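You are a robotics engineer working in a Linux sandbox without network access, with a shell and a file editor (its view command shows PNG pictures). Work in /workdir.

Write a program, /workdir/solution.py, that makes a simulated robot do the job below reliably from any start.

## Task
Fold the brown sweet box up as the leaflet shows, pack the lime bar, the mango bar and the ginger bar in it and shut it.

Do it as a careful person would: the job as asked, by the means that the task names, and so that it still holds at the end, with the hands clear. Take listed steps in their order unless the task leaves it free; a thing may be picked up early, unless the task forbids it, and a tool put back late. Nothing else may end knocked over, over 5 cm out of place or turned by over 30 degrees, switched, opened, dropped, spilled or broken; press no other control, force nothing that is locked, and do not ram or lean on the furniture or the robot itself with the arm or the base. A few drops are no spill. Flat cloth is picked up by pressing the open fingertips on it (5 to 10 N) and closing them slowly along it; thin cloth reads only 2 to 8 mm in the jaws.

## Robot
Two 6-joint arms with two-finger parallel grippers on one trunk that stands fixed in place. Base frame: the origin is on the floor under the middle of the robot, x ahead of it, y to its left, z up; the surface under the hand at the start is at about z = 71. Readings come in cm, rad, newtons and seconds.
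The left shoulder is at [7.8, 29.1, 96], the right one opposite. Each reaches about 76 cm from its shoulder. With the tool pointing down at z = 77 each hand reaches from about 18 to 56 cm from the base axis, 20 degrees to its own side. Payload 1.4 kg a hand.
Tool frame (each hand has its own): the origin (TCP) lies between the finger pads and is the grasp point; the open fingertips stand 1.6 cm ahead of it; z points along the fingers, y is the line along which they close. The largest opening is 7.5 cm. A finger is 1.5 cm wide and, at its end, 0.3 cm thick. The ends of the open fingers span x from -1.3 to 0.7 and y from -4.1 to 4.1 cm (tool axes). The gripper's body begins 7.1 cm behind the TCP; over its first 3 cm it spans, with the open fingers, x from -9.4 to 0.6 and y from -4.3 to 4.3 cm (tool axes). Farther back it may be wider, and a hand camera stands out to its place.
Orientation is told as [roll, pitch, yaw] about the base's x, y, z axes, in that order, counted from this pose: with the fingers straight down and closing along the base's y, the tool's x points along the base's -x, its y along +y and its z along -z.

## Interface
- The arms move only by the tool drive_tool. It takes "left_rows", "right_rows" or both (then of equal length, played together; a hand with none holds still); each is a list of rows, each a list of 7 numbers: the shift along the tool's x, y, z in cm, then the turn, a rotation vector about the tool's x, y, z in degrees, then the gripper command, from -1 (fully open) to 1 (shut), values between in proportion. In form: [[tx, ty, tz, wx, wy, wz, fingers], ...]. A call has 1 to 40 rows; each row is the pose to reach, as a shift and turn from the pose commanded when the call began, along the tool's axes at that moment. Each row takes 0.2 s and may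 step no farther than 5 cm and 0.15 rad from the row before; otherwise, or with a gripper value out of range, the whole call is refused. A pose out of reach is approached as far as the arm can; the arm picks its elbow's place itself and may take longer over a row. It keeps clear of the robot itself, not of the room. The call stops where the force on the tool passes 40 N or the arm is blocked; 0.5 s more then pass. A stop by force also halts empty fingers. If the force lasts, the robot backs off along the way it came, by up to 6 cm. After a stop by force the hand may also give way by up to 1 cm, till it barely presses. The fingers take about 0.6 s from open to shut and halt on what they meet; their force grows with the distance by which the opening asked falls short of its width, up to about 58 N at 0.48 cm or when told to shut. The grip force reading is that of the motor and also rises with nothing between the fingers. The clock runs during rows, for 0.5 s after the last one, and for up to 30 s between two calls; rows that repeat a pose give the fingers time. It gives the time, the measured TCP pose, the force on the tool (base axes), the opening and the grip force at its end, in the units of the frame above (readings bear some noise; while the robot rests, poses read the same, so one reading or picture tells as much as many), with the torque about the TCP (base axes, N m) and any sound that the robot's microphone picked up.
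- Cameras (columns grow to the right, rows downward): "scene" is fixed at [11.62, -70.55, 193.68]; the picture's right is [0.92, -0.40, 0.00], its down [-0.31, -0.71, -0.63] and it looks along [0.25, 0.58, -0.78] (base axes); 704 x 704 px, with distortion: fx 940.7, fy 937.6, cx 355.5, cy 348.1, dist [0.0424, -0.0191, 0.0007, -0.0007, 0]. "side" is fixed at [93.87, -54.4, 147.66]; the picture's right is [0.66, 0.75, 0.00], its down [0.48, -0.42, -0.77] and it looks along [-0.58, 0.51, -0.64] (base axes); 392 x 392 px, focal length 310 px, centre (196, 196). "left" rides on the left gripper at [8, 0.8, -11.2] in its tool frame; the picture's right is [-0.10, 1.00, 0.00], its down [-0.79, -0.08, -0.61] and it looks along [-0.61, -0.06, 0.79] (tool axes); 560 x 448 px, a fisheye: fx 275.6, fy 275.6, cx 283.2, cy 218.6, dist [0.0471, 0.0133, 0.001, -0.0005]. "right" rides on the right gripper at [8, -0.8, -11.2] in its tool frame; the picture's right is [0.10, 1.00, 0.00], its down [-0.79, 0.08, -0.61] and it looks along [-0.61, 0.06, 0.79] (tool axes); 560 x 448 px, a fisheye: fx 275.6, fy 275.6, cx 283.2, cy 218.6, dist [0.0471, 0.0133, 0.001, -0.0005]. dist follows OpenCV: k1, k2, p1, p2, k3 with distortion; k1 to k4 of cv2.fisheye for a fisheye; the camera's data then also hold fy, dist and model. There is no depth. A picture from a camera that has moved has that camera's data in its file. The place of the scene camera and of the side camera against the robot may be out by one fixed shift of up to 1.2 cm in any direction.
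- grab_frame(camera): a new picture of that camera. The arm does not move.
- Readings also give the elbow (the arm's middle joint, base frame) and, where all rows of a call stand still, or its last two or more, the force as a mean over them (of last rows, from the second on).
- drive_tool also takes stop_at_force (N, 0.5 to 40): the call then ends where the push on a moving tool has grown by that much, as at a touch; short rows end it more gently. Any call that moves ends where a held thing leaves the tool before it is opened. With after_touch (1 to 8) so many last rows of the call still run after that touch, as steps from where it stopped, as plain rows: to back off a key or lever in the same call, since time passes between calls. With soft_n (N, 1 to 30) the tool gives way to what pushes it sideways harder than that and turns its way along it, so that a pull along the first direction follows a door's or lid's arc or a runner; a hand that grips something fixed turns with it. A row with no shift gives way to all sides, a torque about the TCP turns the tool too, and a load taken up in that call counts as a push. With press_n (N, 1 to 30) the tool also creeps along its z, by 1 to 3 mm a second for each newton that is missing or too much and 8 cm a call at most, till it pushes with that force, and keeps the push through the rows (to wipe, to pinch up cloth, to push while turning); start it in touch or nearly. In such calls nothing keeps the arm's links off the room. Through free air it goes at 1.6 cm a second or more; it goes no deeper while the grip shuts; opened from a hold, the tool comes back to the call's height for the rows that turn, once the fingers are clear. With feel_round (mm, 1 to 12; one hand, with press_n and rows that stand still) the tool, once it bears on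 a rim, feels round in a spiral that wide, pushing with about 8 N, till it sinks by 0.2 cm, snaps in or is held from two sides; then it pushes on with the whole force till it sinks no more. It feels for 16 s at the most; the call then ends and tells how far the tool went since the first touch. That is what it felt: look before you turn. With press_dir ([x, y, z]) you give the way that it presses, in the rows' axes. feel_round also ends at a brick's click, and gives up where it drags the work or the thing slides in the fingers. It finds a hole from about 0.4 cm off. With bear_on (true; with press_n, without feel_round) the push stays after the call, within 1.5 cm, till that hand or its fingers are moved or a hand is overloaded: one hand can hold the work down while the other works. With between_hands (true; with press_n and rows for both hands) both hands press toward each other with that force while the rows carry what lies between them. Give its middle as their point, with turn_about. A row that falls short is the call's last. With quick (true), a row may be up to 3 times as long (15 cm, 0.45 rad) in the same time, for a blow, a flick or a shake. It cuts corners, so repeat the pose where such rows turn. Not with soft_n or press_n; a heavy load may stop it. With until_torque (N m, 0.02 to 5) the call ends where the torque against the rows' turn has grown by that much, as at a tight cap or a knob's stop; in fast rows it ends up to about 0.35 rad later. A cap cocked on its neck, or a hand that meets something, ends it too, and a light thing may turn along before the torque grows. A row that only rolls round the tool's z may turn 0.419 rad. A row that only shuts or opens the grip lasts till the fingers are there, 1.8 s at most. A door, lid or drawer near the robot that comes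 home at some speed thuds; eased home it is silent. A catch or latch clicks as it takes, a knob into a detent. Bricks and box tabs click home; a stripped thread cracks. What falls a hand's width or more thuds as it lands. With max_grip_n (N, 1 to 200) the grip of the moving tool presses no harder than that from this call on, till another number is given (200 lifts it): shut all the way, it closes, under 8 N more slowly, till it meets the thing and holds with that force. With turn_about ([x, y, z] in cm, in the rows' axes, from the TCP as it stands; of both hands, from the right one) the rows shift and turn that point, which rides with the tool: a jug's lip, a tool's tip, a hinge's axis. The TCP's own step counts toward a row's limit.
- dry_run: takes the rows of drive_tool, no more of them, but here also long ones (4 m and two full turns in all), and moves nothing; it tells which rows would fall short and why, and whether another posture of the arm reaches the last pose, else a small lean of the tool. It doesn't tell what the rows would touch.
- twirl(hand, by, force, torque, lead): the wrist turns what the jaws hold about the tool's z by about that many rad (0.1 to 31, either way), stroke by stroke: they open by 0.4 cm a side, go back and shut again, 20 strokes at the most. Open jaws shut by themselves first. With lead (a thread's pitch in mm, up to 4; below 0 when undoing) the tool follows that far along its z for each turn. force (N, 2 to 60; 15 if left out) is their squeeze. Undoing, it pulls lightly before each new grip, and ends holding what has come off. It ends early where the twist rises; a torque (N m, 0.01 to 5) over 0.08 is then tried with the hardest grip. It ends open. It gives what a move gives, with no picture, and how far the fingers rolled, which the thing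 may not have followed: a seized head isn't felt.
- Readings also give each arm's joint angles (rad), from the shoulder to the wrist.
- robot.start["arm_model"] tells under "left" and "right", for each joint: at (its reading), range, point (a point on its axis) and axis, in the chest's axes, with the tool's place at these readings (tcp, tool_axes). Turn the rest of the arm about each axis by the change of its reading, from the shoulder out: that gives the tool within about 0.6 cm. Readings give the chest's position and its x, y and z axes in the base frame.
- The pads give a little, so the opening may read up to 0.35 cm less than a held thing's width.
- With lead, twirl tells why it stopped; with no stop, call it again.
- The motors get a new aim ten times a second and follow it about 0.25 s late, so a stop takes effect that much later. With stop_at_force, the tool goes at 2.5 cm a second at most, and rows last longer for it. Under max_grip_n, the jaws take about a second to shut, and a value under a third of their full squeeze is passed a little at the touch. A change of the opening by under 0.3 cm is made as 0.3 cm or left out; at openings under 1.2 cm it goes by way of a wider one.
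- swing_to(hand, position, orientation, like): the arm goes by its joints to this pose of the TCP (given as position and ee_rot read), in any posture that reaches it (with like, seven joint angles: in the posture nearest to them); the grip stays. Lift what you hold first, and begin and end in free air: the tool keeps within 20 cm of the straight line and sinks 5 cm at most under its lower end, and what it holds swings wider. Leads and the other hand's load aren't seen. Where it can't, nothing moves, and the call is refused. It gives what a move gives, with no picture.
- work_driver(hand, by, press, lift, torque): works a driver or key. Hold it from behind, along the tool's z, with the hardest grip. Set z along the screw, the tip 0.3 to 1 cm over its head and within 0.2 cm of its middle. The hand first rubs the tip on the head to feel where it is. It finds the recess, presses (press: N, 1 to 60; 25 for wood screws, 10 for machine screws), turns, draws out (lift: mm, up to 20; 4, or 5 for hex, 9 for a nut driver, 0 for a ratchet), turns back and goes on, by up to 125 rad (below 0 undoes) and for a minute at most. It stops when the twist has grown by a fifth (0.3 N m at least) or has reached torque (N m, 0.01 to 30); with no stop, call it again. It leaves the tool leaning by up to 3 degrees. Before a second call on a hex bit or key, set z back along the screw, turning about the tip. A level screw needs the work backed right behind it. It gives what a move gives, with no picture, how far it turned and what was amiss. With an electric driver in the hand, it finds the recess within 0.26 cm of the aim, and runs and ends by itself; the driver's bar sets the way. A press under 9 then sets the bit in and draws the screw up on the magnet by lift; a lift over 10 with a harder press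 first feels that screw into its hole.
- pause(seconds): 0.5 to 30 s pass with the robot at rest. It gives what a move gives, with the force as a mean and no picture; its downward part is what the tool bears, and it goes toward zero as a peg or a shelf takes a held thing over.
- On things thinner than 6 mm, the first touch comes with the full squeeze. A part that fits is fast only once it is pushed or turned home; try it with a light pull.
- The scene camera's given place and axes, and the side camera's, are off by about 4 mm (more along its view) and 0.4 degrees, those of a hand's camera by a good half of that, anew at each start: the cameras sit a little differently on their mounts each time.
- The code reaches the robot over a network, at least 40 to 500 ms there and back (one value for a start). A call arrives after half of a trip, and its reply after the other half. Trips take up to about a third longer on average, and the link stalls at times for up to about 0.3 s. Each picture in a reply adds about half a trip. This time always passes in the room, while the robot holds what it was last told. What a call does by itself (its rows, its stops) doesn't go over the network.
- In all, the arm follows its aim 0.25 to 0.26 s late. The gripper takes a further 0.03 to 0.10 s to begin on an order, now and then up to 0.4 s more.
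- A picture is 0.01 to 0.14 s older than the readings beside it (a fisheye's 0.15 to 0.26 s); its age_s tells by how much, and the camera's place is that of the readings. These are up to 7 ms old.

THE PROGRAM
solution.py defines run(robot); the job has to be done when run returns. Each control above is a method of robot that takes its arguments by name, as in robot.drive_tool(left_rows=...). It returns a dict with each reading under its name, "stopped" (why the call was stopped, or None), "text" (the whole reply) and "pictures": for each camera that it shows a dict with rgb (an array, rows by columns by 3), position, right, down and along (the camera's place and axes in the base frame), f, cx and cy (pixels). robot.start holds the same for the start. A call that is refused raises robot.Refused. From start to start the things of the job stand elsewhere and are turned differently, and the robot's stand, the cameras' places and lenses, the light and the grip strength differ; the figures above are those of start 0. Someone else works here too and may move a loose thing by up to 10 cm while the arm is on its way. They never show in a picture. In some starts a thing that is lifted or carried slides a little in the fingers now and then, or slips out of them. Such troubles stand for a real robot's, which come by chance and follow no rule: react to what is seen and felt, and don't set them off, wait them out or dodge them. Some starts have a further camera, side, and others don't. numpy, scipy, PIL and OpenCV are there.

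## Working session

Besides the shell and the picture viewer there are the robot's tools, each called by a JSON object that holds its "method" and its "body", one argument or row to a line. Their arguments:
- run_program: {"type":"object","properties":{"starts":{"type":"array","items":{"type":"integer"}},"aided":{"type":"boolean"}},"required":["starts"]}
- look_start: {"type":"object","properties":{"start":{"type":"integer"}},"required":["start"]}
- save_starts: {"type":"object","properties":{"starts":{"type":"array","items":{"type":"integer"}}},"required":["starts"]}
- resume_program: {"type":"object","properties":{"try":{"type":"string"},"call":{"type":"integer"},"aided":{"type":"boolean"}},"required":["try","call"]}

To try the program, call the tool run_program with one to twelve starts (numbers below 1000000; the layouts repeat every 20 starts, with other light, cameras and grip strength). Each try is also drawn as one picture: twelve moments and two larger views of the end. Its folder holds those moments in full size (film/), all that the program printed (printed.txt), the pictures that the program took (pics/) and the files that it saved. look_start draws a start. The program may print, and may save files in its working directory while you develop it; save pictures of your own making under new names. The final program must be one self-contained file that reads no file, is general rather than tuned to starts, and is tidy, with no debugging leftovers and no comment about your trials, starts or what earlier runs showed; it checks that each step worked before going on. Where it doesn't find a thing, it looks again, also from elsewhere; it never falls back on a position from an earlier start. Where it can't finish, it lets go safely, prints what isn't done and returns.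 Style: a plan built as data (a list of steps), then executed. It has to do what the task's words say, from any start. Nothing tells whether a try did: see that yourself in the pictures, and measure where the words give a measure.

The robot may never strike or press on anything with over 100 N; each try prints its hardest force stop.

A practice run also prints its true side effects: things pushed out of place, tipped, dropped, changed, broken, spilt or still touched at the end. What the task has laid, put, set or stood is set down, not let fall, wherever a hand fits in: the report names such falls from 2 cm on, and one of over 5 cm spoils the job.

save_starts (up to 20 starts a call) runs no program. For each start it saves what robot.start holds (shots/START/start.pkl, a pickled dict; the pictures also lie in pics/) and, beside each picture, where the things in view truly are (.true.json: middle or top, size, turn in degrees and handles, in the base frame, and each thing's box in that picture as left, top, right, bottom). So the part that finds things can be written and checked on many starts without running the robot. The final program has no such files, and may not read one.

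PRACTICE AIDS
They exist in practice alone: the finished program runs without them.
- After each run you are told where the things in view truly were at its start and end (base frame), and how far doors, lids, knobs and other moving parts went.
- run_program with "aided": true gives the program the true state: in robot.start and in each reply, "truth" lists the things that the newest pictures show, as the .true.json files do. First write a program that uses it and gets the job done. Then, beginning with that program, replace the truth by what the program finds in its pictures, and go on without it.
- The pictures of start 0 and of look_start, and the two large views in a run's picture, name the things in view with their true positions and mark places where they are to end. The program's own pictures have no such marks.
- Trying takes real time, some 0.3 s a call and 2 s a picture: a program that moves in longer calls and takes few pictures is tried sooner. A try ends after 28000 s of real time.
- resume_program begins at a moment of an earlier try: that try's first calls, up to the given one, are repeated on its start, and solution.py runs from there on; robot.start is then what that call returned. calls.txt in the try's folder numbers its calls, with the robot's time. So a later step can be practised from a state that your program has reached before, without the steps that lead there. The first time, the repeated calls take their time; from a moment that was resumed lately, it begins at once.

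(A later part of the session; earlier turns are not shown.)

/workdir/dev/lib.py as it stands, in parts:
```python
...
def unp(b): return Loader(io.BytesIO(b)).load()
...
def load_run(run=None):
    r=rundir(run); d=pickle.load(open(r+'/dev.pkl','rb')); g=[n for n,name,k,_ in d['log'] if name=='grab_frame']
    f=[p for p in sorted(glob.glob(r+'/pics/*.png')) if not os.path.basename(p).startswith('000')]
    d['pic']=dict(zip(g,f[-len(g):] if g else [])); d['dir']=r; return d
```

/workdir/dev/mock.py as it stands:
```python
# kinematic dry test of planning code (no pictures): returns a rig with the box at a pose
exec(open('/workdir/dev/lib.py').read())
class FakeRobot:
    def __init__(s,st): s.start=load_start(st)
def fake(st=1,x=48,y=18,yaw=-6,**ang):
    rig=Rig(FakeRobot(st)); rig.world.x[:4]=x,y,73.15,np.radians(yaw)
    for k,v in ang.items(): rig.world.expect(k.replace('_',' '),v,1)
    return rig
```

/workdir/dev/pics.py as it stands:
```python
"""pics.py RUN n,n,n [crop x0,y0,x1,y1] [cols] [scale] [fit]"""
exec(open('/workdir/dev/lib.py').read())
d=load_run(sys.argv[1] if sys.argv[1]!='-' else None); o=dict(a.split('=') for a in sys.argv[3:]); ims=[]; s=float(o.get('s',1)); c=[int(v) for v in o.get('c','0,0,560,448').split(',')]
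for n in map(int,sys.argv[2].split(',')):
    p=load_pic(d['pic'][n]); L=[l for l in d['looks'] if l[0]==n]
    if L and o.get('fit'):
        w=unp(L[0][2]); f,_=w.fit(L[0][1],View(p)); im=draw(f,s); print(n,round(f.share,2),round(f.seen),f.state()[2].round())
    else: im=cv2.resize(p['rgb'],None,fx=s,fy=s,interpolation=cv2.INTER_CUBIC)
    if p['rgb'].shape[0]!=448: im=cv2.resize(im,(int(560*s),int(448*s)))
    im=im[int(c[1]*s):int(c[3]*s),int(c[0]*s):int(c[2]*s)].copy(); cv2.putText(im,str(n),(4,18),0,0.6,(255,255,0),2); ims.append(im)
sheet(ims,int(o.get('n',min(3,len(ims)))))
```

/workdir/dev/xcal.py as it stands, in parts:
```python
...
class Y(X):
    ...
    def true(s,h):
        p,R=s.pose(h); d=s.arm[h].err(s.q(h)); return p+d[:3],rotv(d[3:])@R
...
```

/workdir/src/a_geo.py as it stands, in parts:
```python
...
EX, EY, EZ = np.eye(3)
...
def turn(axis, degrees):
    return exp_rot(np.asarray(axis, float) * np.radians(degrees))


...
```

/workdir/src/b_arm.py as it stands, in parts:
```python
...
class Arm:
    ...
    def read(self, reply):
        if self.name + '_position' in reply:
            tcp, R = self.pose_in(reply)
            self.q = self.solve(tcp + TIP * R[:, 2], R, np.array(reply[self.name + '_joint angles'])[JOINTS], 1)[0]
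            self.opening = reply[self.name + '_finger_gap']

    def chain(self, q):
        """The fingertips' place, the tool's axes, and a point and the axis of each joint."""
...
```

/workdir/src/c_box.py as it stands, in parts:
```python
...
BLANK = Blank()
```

```bash
cd /workdir && cat $(ls -d runs/* | tail -1)/out.txt
```

```text
== side @2 t=0
  #4 l 0.90/73 box 46.8 17.9 -6 err(-1.7 -0.5 -0.0 -0 t0)
     stroke [ 0.   -2.55  6.61] [22.   12.92  6.48] 10 0
   #8 [ 0.  -2.5  6.6] tilt -2.2 in(-1.65 -0.06) out(4.85 -0.31) gap 6.51 F 15.4 flap 0.0
   #10 [9.8 4.3 6.6] tilt 4.1 in(-1.81 0.00) out(4.64 0.47) gap 6.47 F 14.1 flap 8.9
   #12 [19.6 11.2  6.5] tilt 11.1 in(-1.90 0.01) out(4.36 1.23) gap 6.38 F 9.7 flap 18.9
   #14 [22.  12.9  6.5] tilt 12.7 in(-1.89 0.01) out(4.31 1.41) gap 6.36 F 8.5 flap 21.1
  #18 l 0.92/75 box 46.8 17.7 -6 err(-1.6 -0.7 0.0 1 t0) ls 7/7
  #20 l 0.90/86 box 46.8 17.8 -6 err(-1.6 -0.6 -0.1 1 t0)
     stroke [ 6.53 -2.54  6.58] [64.01 38.31  5.68] 24 0
   #24 [ 6.5 -2.5  6.6] tilt -1.3 in(-1.35 -0.27) out(5.14 -0.42) gap 6.49 F 10.8 flap 7.4
   #26 [16.5  4.4  6.5] tilt 6.0 in(-1.30 -0.24) out(5.07 0.43) gap 6.40 F 16.9 flap 17.8
   #28 [26.5 11.4  6.4] tilt 12.2 in(-1.57 -0.17) out(4.59 1.15) gap 6.30 F 10.7 flap 27.2
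   #30 [36.5 18.5  6.3] tilt 19.1 in(-1.49 -0.17) out(4.26 1.82) gap 6.09 F 7.9 flap 36.0
   #32 [46.5 25.6  6.1] tilt 27.6 in(-0.57 -0.09) out(3.90 2.25) gap 5.04 F 7.8 flap 40.7
   #34 [56.5 32.8  5.9] tilt 35.1 in(-0.33 -0.04) out(3.58 2.71) gap 4.79 F 4.0 flap 47.3
   #35 stopped in row 3 (left hand): the force on the tool passed its limit at 40 N (the readings are from after the stop); the commanded pose is now the measured one
   #36 [64.  38.3  5.7] tilt 38.0 in(-0.26 0.21) out(3.04 2.78) gap 4.18 F 0.0 flap 20.8
  #40 l 0.92/89 box 47.5 17.5 -7 err(-1.8 -0.7 -0.2 -0 t0) ls 15/16
     stroke [15.35 -0.    6.6 ] [62.33 32.34  5.76] 20 0
   #44 [15.4 -0.   6.6] tilt 1.3 in(-1.75 -0.67) out(4.99 -0.51) gap 6.74 F 14.6 flap 17.0
   #46 [25.2  6.7  6.5] tilt 7.4 in(-1.92 -0.41) out(4.66 0.44) gap 6.64 F 7.6 flap 26.9
   #48 [35.1 13.5  6.4] tilt 14.1 in(-2.02 -0.23) out(4.11 1.31) gap 6.32 F 9.9 flap 37.5
   #50 [45.  20.3  6.2] tilt 21.1 in(-1.87 -0.19) out(3.69 1.96) gap 5.96 F 8.9 flap 47.2
   #52 [54.9 27.1  5.9] tilt 28.8 in(-1.19 -0.15) out(3.41 2.37) gap 5.25 F 8.1 flap 53.8
   #54 [62.3 32.3  5.8] tilt 34.8 in(-0.57 -0.03) out(3.29 2.65) gap 4.70 F 5.3 flap 56.4
  #58 l 0.91/88 box 47.8 17.4 -7 err(-1.7 -0.7 -0.2 0 t0) ls 29/30
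     stroke [29.27 -0.    6.6 ] [138.98  33.     1.63] 26 19
   #62 [29.3 -0.   6.6] tilt 1.2 in(-2.19 -0.63) out(4.51 -0.49) gap 6.70 F 12.4 flap 31.6
   #64 [39.2  6.2  6.4] tilt 6.8 in(-2.37 -0.34) out(4.04 0.43) gap 6.45 F 8.4 flap 42.7
   #66 [49.2 12.3  6.2] tilt 12.3 in(-2.37 -0.28) out(3.15 0.92) gap 5.65 F 4.8 flap 63.6
   #68 [59.2 18.4  5.9] tilt 17.4 in(-2.43 -0.18) out(2.20 1.27) gap 4.85 F 0.0 flap 75.9
   #70 [69.2 29.   5.7] tilt 27.9 in(-2.35 -0.12) out(1.60 1.97) gap 4.47 F 0.1 flap 88.7
   #72 [79.1 33.   5.3] tilt 32.1 in(-2.33 -0.09) out(1.11 2.07) gap 4.07 F 0.0 flap 96.5
   #74 [89.1 33.   4.7] tilt 32.1 in(-2.33 -0.09) out(0.48 1.67) gap 3.32 F 0.0 flap 105.9
   #76 [91.6 33.   4.5] tilt 32.4 in(-2.33 -0.11) out(0.47 1.67) gap 3.32 F 0.0 flap 106.3
   #78 [106.6  33.    3.4] tilt 32.7 in(-2.33 -0.12) out(0.53 1.71) gap 3.40 F 0.0 flap 106.1
   #79 stopped in row 3 (left hand): the force on the tool passed its limit at 43 N (the readings are from after the stop); the commanded pose is now the measured one
   #80 [121.5  33.    2.2] tilt 31.5 in(-2.71 0.20) out(-0.04 1.83) gap 3.13 F 1.4 flap 80.6
   #81 stopped in row 5 (left hand): the force on the tool passed its limit at 42 N (the readings are from after the stop); the commanded pose is now the measured one
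   #82 [136.5  33.    1.7] tilt 28.8 in(-3.84 0.14) out(-2.00 1.15) gap 2.10 F 2.1 flap 92.4
   #83 stopped in row 4 (left hand): the force on the tool passed its limit at 41 N (the readings are from after the stop); the commanded pose is now the measured one
   #84 [139.   33.    1.6] tilt 28.7 in(-3.85 0.18) out(-2.36 0.99) gap 1.70 F 1.8 flap 97.0
  #88 l WIDE 0.93/105 box 50.4 15.9 -12 err(-1.8 -0.7 -0.2 0 t0) ls 59/60
     stroke [59.22 -0.    6.6 ] [138.98  22.     2.99] 10 23
   #92 [59.2 -0.   6.6] tilt 0.2 in(-3.57 -0.76) out(1.76 -0.74) gap 5.33 F 0.9 flap 73.2
   #94 [69.2 12.   6.6] tilt 11.6 in(-3.78 -0.39) out(1.40 0.68) gap 5.29 F 0.0 flap 84.7
   #96 [79.2 22.   6.4] tilt 21.2 in(-3.96 -0.25) out(0.93 1.64) gap 5.25 F 0.1 flap 92.7
   #98 [81.7 22.   6.2] tilt 21.6 in(-3.99 -0.26) out(0.56 1.54) gap 4.89 F 0.0 flap 97.3
   #100 [96.6 22.   5.1] tilt 22.6 in(-3.99 -0.27) out(0.68 1.68) gap 5.06 F 0.1 flap 95.8
   #102 [111.6  22.    3.9] tilt 22.6 in(-3.97 -0.27) out(-0.46 1.19) gap 3.80 F 0.0 flap 112.1
   #104 [126.5  22.    3.4] tilt 23.0 in(-3.95 -0.26) out(-0.70 1.13) gap 3.53 F 0.2 flap 119.9
   #106 [139.  22.   3.] tilt 22.9 in(-3.96 -0.25) out(-1.18 0.93) gap 3.02 F 5.2 flap 135.1
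Traceback (most recent call last):
  File "solution.py", line 979, in run
    try: main(rig)
         ~~~~^^^^^
  File "solution.py", line 996, in main
    fold_flap(rig,'left','left side',4.73,80)
    ~~~~~~~~~^^^^^^^^^^^^^^^^^^^^^^^^^^^^^^^^
  File "solution.py", line 904, in fold_flap
    raise Failed(f'the {panel} does not stay folded')
<run_path>.Failed: the left side does not stay folded
```

```bash
cd /workdir && cat > dev/lg.py <<'EOF'
exec(open('/workdir/dev/lib.py').read())
d=load_run(sys.argv[1]); a,b=int(sys.argv[2]),int(sys.argv[3]); h=sys.argv[4] if len(sys.argv)>4 else 'left'
for n,name,k,r in d['log']:
    if a<=n<=b and h+'_position' in r: print(n,name[:5],len(k.get(h+'_rows',[])),'t',r['time_s'],r[h+'_position'],'F',r[h+'_wrist_force'],'T',r[h+'_torque'],r[h+'_finger_gap'],r[h+'_gripper_force'])
EOF
python3 dev/lg.py 030 5 14; python3 dev/lg.py 030 22 80 | grep -v ' 0 t'; python3 dev/pics.py 030 14,44,54,78,106 s=0.8 n=3
```

```text
5 drive 3 t 8.5 [38.85, 18.44, 75.87] F [0.2, -0.4, -0.5] T [0.0, -0.02, -0.02] 7.2 0.1
6 drive 16 t 12.3 [38.11, 18.14, 74.55] F [0.9, -0.6, 24.8] T [0.0, -0.84, 0.04] 7.2 1.0
7 drive 6 t 14.2 [38.43, 18.07, 74.57] F [0.4, 0.2, 24.0] T [0.01, -0.7, 0.04] 6.51 15.4
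9 drive 4 t 15.8 [38.96, 18.23, 74.84] F [-3.5, 0.0, 24.7] T [-0.02, -0.78, 0.1] 6.47 14.1
11 drive 4 t 17.4 [39.47, 18.25, 75.01] F [-2.4, 0.7, 25.0] T [0.06, -0.75, 0.01] 6.38 9.7
13 drive 1 t 18.4 [39.57, 18.28, 75.04] F [-2.0, 0.0, 23.6] T [0.01, -0.8, -0.09] 6.36 8.5
22 drive 18 t 42.6 [37.85, 18.84, 74.46] F [5.4, -2.5, 20.7] T [-0.01, 0.33, -0.15] 7.08 0.1
23 drive 6 t 44.4 [37.97, 18.81, 74.46] F [-0.6, -0.3, 23.7] T [-0.23, -0.74, 0.0] 6.49 10.8
25 drive 4 t 46.6 [38.34, 19.01, 74.75] F [0.1, -1.3, 23.5] T [-0.16, -0.61, 0.09] 6.4 16.9
27 drive 4 t 48.2 [39.01, 18.98, 74.98] F [-2.0, 0.3, 22.2] T [-0.21, -0.64, 0.07] 6.3 10.7
29 drive 4 t 50.4 [39.42, 19.0, 75.08] F [-1.4, 0.2, 23.6] T [-0.11, -0.51, 0.01] 6.09 7.9
31 drive 4 t 52.3 [39.4, 19.15, 74.99] F [2.0, -1.5, 23.2] T [-0.02, -0.25, 0.01] 5.04 7.8
33 drive 4 t 53.9 [39.62, 19.15, 74.9] F [-5.5, -0.4, 22.7] T [-0.06, -0.31, 0.11] 4.79 4.0
35 drive 3 t 55.4 [39.48, 18.8, 75.47] F [-1.1, -0.9, 2.6] T [-0.08, -0.08, -0.03] 4.18 0.0
38 drive 15 t 64.8 [39.03, 18.99, 80.13] F [-1.9, 1.4, 0.0] T [-0.04, -0.03, -0.02] 7.39 0.1
39 drive 2 t 66.5 [40.09, 18.92, 79.63] F [-0.6, -0.4, 1.4] T [-0.01, -0.03, 0.02] 7.1 0.0
41 drive 3 t 68.8 [39.95, 18.97, 75.16] F [1.0, -0.3, -0.8] T [0.0, 0.03, 0.01] 7.1 0.2
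42 drive 17 t 72.9 [39.07, 19.05, 74.16] F [-1.0, 0.0, 26.9] T [-0.21, -0.84, -0.07] 7.1 0.0
43 drive 6 t 74.7 [39.24, 19.03, 74.13] F [-2.1, -0.2, 25.6] T [-0.23, -0.71, -0.05] 6.74 14.6
45 drive 4 t 76.3 [39.8, 19.04, 74.6] F [-1.6, 0.2, 27.3] T [-0.25, -0.65, -0.01] 6.64 7.6
47 drive 4 t 78.4 [40.42, 19.06, 74.93] F [-1.6, -0.7, 25.8] T [-0.17, -0.46, -0.08] 6.32 9.9
49 drive 4 t 80.0 [40.82, 19.12, 75.02] F [-2.5, -0.2, 25.3] T [-0.17, -0.42, -0.02] 5.96 8.9
51 drive 4 t 81.8 [40.85, 19.17, 74.93] F [-3.7, -0.9, 25.5] T [-0.14, -0.35, 0.11] 5.25 8.1
53 drive 3 t 83.2 [40.73, 19.24, 74.85] F [-3.5, -0.4, 23.6] T [-0.1, -0.17, 0.04] 4.7 5.3
56 drive 17 t 93.1 [39.86, 18.75, 80.05] F [0.9, 1.1, -1.1] T [0.0, 0.02, -0.02] 7.48 0.0
57 drive 2 t 94.9 [40.8, 18.73, 79.61] F [-0.9, 0.2, 0.6] T [-0.01, 0.06, -0.04] 7.08 0.0
59 drive 4 t 98.3 [40.6, 18.66, 75.16] F [0.5, 0.0, 0.5] T [-0.01, 0.0, -0.04] 7.08 0.0
60 drive 17 t 102.4 [39.77, 18.88, 74.18] F [-0.5, -1.1, 26.2] T [-0.2, -0.85, -0.07] 7.08 0.1
61 drive 6 t 104.2 [39.96, 18.86, 74.15] F [-0.9, -1.2, 27.2] T [-0.18, -0.64, -0.13] 6.7 12.4
63 drive 4 t 106.3 [40.57, 18.85, 74.63] F [-0.5, -0.5, 26.7] T [-0.2, -0.56, -0.04] 6.45 8.4
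65 drive 4 t 107.9 [41.28, 18.85, 74.75] F [-1.0, -0.9, 27.4] T [-0.04, -0.49, 0.02] 5.65 4.8
67 drive 4 t 109.6 [42.01, 18.77, 74.8] F [-4.2, 0.2, 25.9] T [-0.23, -0.51, -0.05] 4.85 0.0
69 drive 4 t 111.2 [42.62, 18.83, 74.75] F [-3.5, -1.2, 25.5] T [-0.12, -0.33, 0.02] 4.47 0.1
71 drive 4 t 112.8 [42.96, 18.79, 74.62] F [-2.2, -1.5, 26.0] T [-0.11, -0.18, 0.02] 4.07 0.0
73 drive 4 t 114.9 [43.29, 18.76, 74.42] F [-0.8, -1.4, 25.3] T [-0.08, -0.03, -0.03] 3.32 0.0
75 drive 1 t 115.8 [43.3, 18.75, 74.4] F [-2.0, -0.4, 26.3] T [-0.1, -0.15, -0.01] 3.32 0.0
77 drive 6 t 117.9 [43.3, 18.89, 74.38] F [-15.0, 2.5, 30.9] T [-0.19, -1.35, 0.13] 3.4 0.0
79 drive 6 t 119.2 [43.3, 18.3, 75.19] F [0.9, -1.1, 2.2] T [0.0, -0.23, 0.04] 3.13 1.4
```

```bash
cd /workdir && python3 - <<'EOF'
exec(open('/workdir/dev/lib.py').read())
d=load_run('030'); r=unp(d['snaps'][2][1]); arm=r['arms']['left']
print(np.degrees(arm.range).T)
for m in d['moves']:
    if m['n'] in (33,35,73,75,77,79,105): print(m['n'],'q',np.degrees(m['q']).round(1),'c',np.degrees(m['c']).round(1),'aim',np.degrees(m['aim']).round(1), m['ok'])
for n,name,k,rr in d['log']:
    if n in (35,77): print(np.array(k['left_rows'])); print(rr['left_joint angles'],[a for a in rr if 'left' not in a[:4] and 'right' not in a[:5]])
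EOF
```

```text
[[-148.  -88.    2.  -88.    2. -118.]
 [ 173.  118.  175.   88.  178.  118.]]
33 q [10.7 61.6 72.6 75.9 90.1 92.1] c [10.5 67.5 73.4 59.3 95.3 94.9] aim [10.6 60.7 71.8 75.3 89.2 91.5] True
35 q [10.6 65.3 66.1 82.6 88.7 90.4] c [10.6 65.3 66.1 82.6 88.7 90.4] aim [10.6 65.3 66.1 82.6 88.7 90.4] False
73 q [10.6 67.7 59.7 79.7 90.9 92.1] c [10.6 73.8 62.1 63.8 95.6 94.6] aim [10.7 66.7 60.5 80.7 89.5 91.2] True
75 q [10.6 68.1 59.  80.3 90.9 92.1] c [10.6 74.  61.7 63.8 95.6 94.6] aim [10.7 67.  60.1 80.9 89.5 91.2] True
77 q [10.4 68.7 58.  80.8 91.  90.1] c [10.6 75.7 59.  64.1 95.7 94.6] aim [10.7 68.6 57.4 81.8 89.5 91.1] True
79 q [10.5 68.2 57.4 81.7 89.2 88.3] c [10.5 68.2 57.4 81.7 89.2 88.3] aim [10.5 68.2 57.4 81.7 89.2 88.3] False
105 q [12.  69.8 51.7 76.6 93.3 88.9] c [12.1 76.4 55.9 63.7 97.7 90.5] aim [12.  68.4 53.4 75.5 91.5 88.2] True
[[ 0.08 -0.63  0.15 -0.53  0.15 -0.06 -0.23]
 [ 0.17 -1.25  0.32 -1.09  0.31 -0.11 -0.21]
 [ 0.26 -1.86  0.52 -1.68  0.47 -0.16 -0.19]]
[0.187, 1.14, 0.0, 1.154, 1.443, 1.548, 1.578] ['stopped', 'time_s', 'chest position', 'chest axes', 'stops so far', 'stopped in row 3 (left hand)', 'truth']
[[ 0.01 -0.14  0.03  0.13  0.   -0.01 -0.15]
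 [ 0.01 -0.28  0.05  0.26  0.   -0.03 -0.11]
 [ 0.02 -0.43  0.08  0.39  0.01 -0.04 -0.06]
 [ 0.03 -0.58  0.11  0.53  0.01 -0.05 -0.01]
 [ 0.03 -0.73  0.14  0.67  0.01 -0.07  0.04]
 [ 0.04 -0.88  0.16  0.81  0.01 -0.08  0.1 ]]
[0.185, 1.201, 0.0, 1.009, 1.414, 1.588, 1.573] ['stopped', 'time_s', 'chest position', 'chest axes', 'stops so far', 'truth']
```

View /workdir/v/a.png

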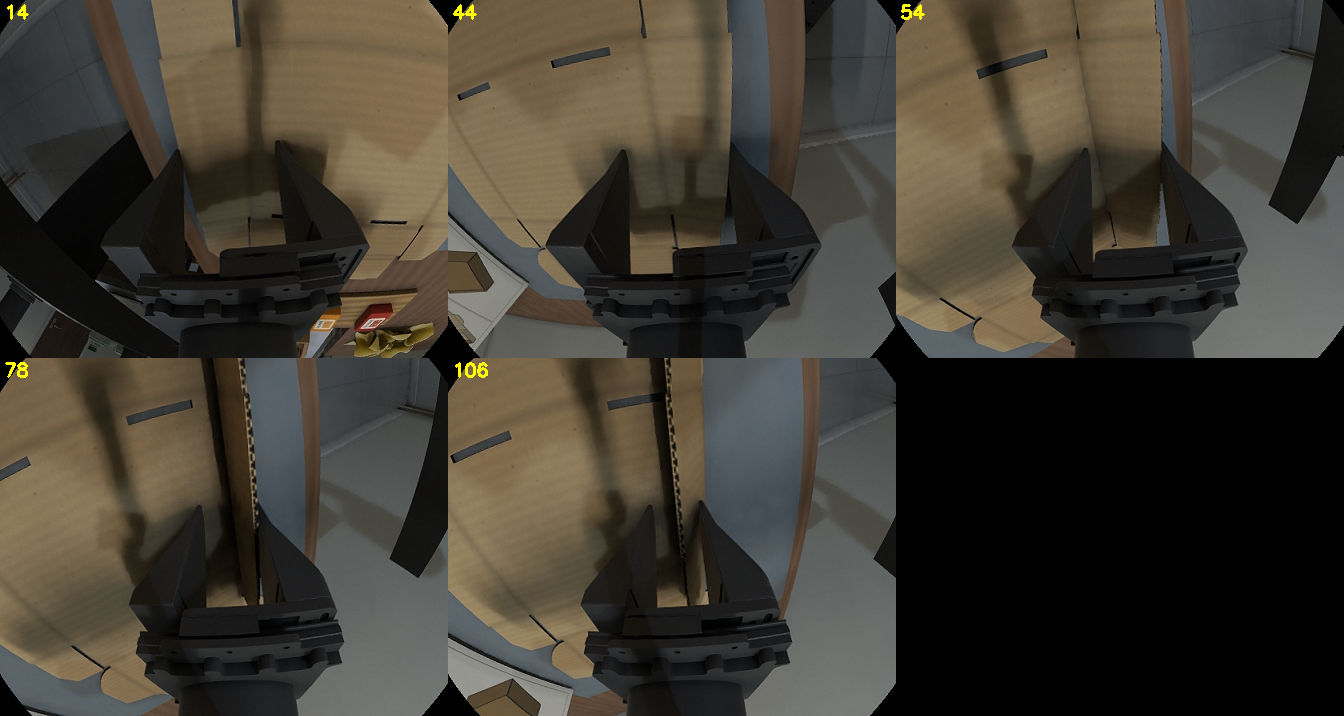

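```bash
cd /workdir
python3 - <<'EOF'
exec(open('/workdir/dev/lib.py').read())
for st in range(20):
    T={}
    for f in glob.glob(f'/workdir/shots/{st}/pics/*.true.json')+glob.glob(f'/workdir/shots/{st}/*.true.json'):
        J=json.load(open(f)); J=J if isinstance(J,list) else J.get('things',J)
        for t in J: T[t['name']]=t
    if st==0: print(T['sweets board'], [n for n in T if 'box' not in n])
    b=T['brown sweet box']; c=np.array(b['centre']); P=np.vstack(BLANK.outline)@turn(EZ,b['yaw']).T+c
    s=T.get('sweets board'); 
    if s:
        C=np.array([(i*s['size'][0]/2,j*s['size'][1]/2,0) for i in (-1,1) for j in (-1,1)])@turn(EZ,s['yaw']).T+s['centre']
        top=C[np.argsort(-C[:,1])[:2],:2]; top=top[np.argsort(top[:,0])]
    print(st,c[:2],b['yaw'],'low y %.1f'%P[:,1].min(),'board',top.ravel().round(1) if s else None,[(n,t['centre'][:2]) for n,t in T.items() if 'box' not in n and ' bar' not in n and 'board' not in n and t['centre'][1]>-22])
EOF
```

```text
Traceback (most recent call last):
  File "<stdin>", line 7, in <module>
KeyError: 'sweets board'
```

```bash
cd /workdir && python3 - <<'EOF'
exec(open('/workdir/dev/lib.py').read())
for st in range(20):
    T={}
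    for f in glob.glob(f'/workdir/shots/{st}/pics/*.true.json')+glob.glob(f'/workdir/shots/{st}/*.true.json'):
        J=json.load(open(f)); J=J if isinstance(J,list) else J.get('things',J)
        for t in J: T[t['name']]=t
    b=T['brown sweet box']; c=np.array(b['centre']); P=np.vstack(BLANK.outline)@turn(EZ,b['yaw']).T+c
    s=T.get('sweets board'); top=None
    if s:
        C=np.array([(i*s['size'][0]/2,j*s['size'][1]/2,0) for i in (-1,1) for j in (-1,1)])@turn(EZ,s['yaw']).T+s['centre']
        top=C[np.argsort(-C[:,1])[:2],:2]; top=top[np.argsort(top[:,0])].ravel().round(1)
    print(st,c[:2],b['yaw'],'low y %.1f'%P[:,1].min(),'board',top,[(n[:4],t['centre'][:2],t['yaw']) for n,t in T.items() if n in('lime bar','ginger bar')], s and s['size'])
EOF
```

```text
0 [49.3 15.8] 12.0 low y -2.6 board None [('lime', [41.6, -11.0], -95.0), ('ging', [57.6, -12.4], -95.0)] None
1 [48.5 18.4] -6.0 low y 0.3 board [36.  -3.7 62.  -4.1] [('lime', [40.9, -11.4], -91.0), ('ging', [56.9, -11.5], -91.0)] [15.0, 26.0, 0.9]
2 [47.3 19.5] 3.0 low y 1.7 board None [('lime', [43.4, -10.4], -103.0), ('ging', [59.0, -14.0], -103.0)] None
3 [45.2 17.2] -30.0 low y -1.5 board None [('lime', [44.4, -10.8], -101.0), ('ging', [60.1, -13.8], -101.0)] None
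4 [49.6 17.6] 24.0 low y -1.2 board [38.  -4.2 64.  -2.8] [('lime', [43.4, -11.4], -87.0), ('ging', [59.4, -10.5], -87.0)] [15.0, 26.0, 0.9]
5 [47.7 19.6] -20.0 low y 0.8 board None [('lime', [43.9, -11.5], -91.0), ('ging', [59.9, -11.7], -91.0)] None
6 [44.9 15.9] -26.0 low y -2.9 board None [('lime', [44.0, -10.8], -97.0), ('ging', [59.9, -12.7], -97.0)] None
7 [48.1 16.3] 14.0 low y -2.2 board [37.3 -2.9 63.3 -3.8] [('lime', [42.0, -10.5], -92.0), ('ging', [58.0, -11.1], -92.0)] [15.0, 26.0, 0.9]
8 [47.3 16.3] 5.0 low y -1.7 board [38.1 -3.7 64.1 -2.8] [('lime', [43.4, -11.0], -88.0), ('ging', [59.4, -10.4], -88.0)] [15.0, 26.0, 0.9]
9 [47.  17.2] -24.0 low y -1.6 board [41.1 -3.2 67.1 -4.6] [('lime', [45.7, -11.0], -93.0), ('ging', [61.7, -11.9], -93.0)] [15.0, 26.0, 0.9]
10 [46.  16.8] -2.0 low y -0.9 board None [('lime', [40.3, -12.1], -85.0), ('ging', [56.3, -10.7], -85.0)] None
11 [48.2 18.7] 20.0 low y -0.1 board [34.8 -5.3 60.8 -3.9] [('lime', [40.2, -12.5], -87.0), ('ging', [56.2, -11.6], -87.0)] [15.0, 26.0, 0.9]
12 [50.  15.2] 22.0 low y -3.6 board [41.2 -3.4 67.2 -4.8] [('lime', [45.8, -11.1], -93.0), ('ging', [61.8, -12.0], -93.0)] [15.0, 26.0, 0.9]
13 [45.6 13.5] -21.0 low y -5.3 board None [('lime', [45.4, -12.8], -88.0), ('ging', [61.4, -12.2], -88.0)] None
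14 [47.3 15.4] 10.0 low y -2.9 board [37.5 -3.5 63.5 -3.9] [('lime', [42.4, -11.0], -91.0), ('ging', [58.4, -11.3], -91.0)] [15.0, 26.0, 0.9]
15 [47.9 16.3] -13.0 low y -2.2 board [35.9 -2.9 61.9 -4.3] [('lime', [40.5, -10.7], -93.0), ('ging', [56.5, -11.5], -93.0)] [15.0, 26.0, 0.9]
16 [46.3 16.4] 31.0 low y -2.3 board None [('lime', [45.4, -12.5], -88.0), ('ging', [61.4, -12.0], -88.0)] None
17 [46.3 17.1] -4.0 low y -0.8 board None [('lime', [43.8, -12.4], -91.0), ('ging', [59.8, -12.6], -91.0)] None
18 [49.3 19.5] 3.0 low y 1.7 board None [('lime', [40.8, -12.0], -83.0), ('ging', [56.7, -10.2], -83.0)] None
19 [52.3 15.4] 12.0 low y -3.0 board [39.1 -3.1 65.  -4.9] [('lime', [43.5, -10.9], -94.0), ('ging', [59.5, -12.1], -94.0)] [15.0, 26.0, 0.9]
```

```bash
cd /workdir && python3 - <<'EOF'
exec(open('/workdir/dev/mock.py').read())
rig=fake(1); a=rig.arms['left']; tip,R,P,A=a.chain(a.q)
print('joints in tool frame (tip origin)'); print((P-tip)@R); print(A@R); print(P); print(a.mount[1])
print(rig.robot.start['arm_model']['left'].keys())
EOF
python3 - <<'EOF'
from PIL import Image
import glob
f=sorted(glob.glob('/workdir/runs/030_start1/film/*'))
print(f)
EOF
```

```text
joints in tool frame (tip origin)
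[[ 29.74  13.19   0.48]
 [ 27.86  12.44  -3.6 ]
 [ 19.03   8.86 -28.22]
 [ -4.43  -0.06 -25.62]
 [ -8.14  -1.41 -18.22]
 [ -4.45  -0.01 -14.69]]
[[ 0.    0.01  1.  ]
 [-0.36  0.93 -0.01]
 [-0.36  0.93 -0.01]
 [-0.36  0.93 -0.01]
 [-0.93 -0.36  0.  ]
 [-0.    0.   -1.  ]]
[[  6.03  29.98  91.91]
 [  7.9   29.27  96.  ]
 [ 16.63  25.94 120.69]
 [ 40.09  16.99 118.28]
 [ 43.83  15.57 110.91]
 [ 40.15  16.93 107.35]]
[  8.03   0.77 -12.72]
dict_keys(['at', 'range', 'point', 'axis', 'slides', 'tcp', 'tool_axes'])
['/workdir/runs/030_start1/film/00_0s.png', '/workdir/runs/030_start1/film/01_12s.png', '/workdir/runs/030_start1/film/02_24s.png', '/workdir/runs/030_start1/film/03_48s.png', '/workdir/runs/030_start1/film/04_61s.png', '/workdir/runs/030_start1/film/05_73s.png', '/workdir/runs/030_start1/film/06_89s.png', '/workdir/runs/030_start1/film/07_102s.png', '/workdir/runs/030_start1/film/08_115s.png', '/workdir/runs/030_start1/film/09_137s.png', '/workdir/runs/030_start1/film/10_156s.png', '/workdir/runs/030_start1/film/11_174s.png']
```

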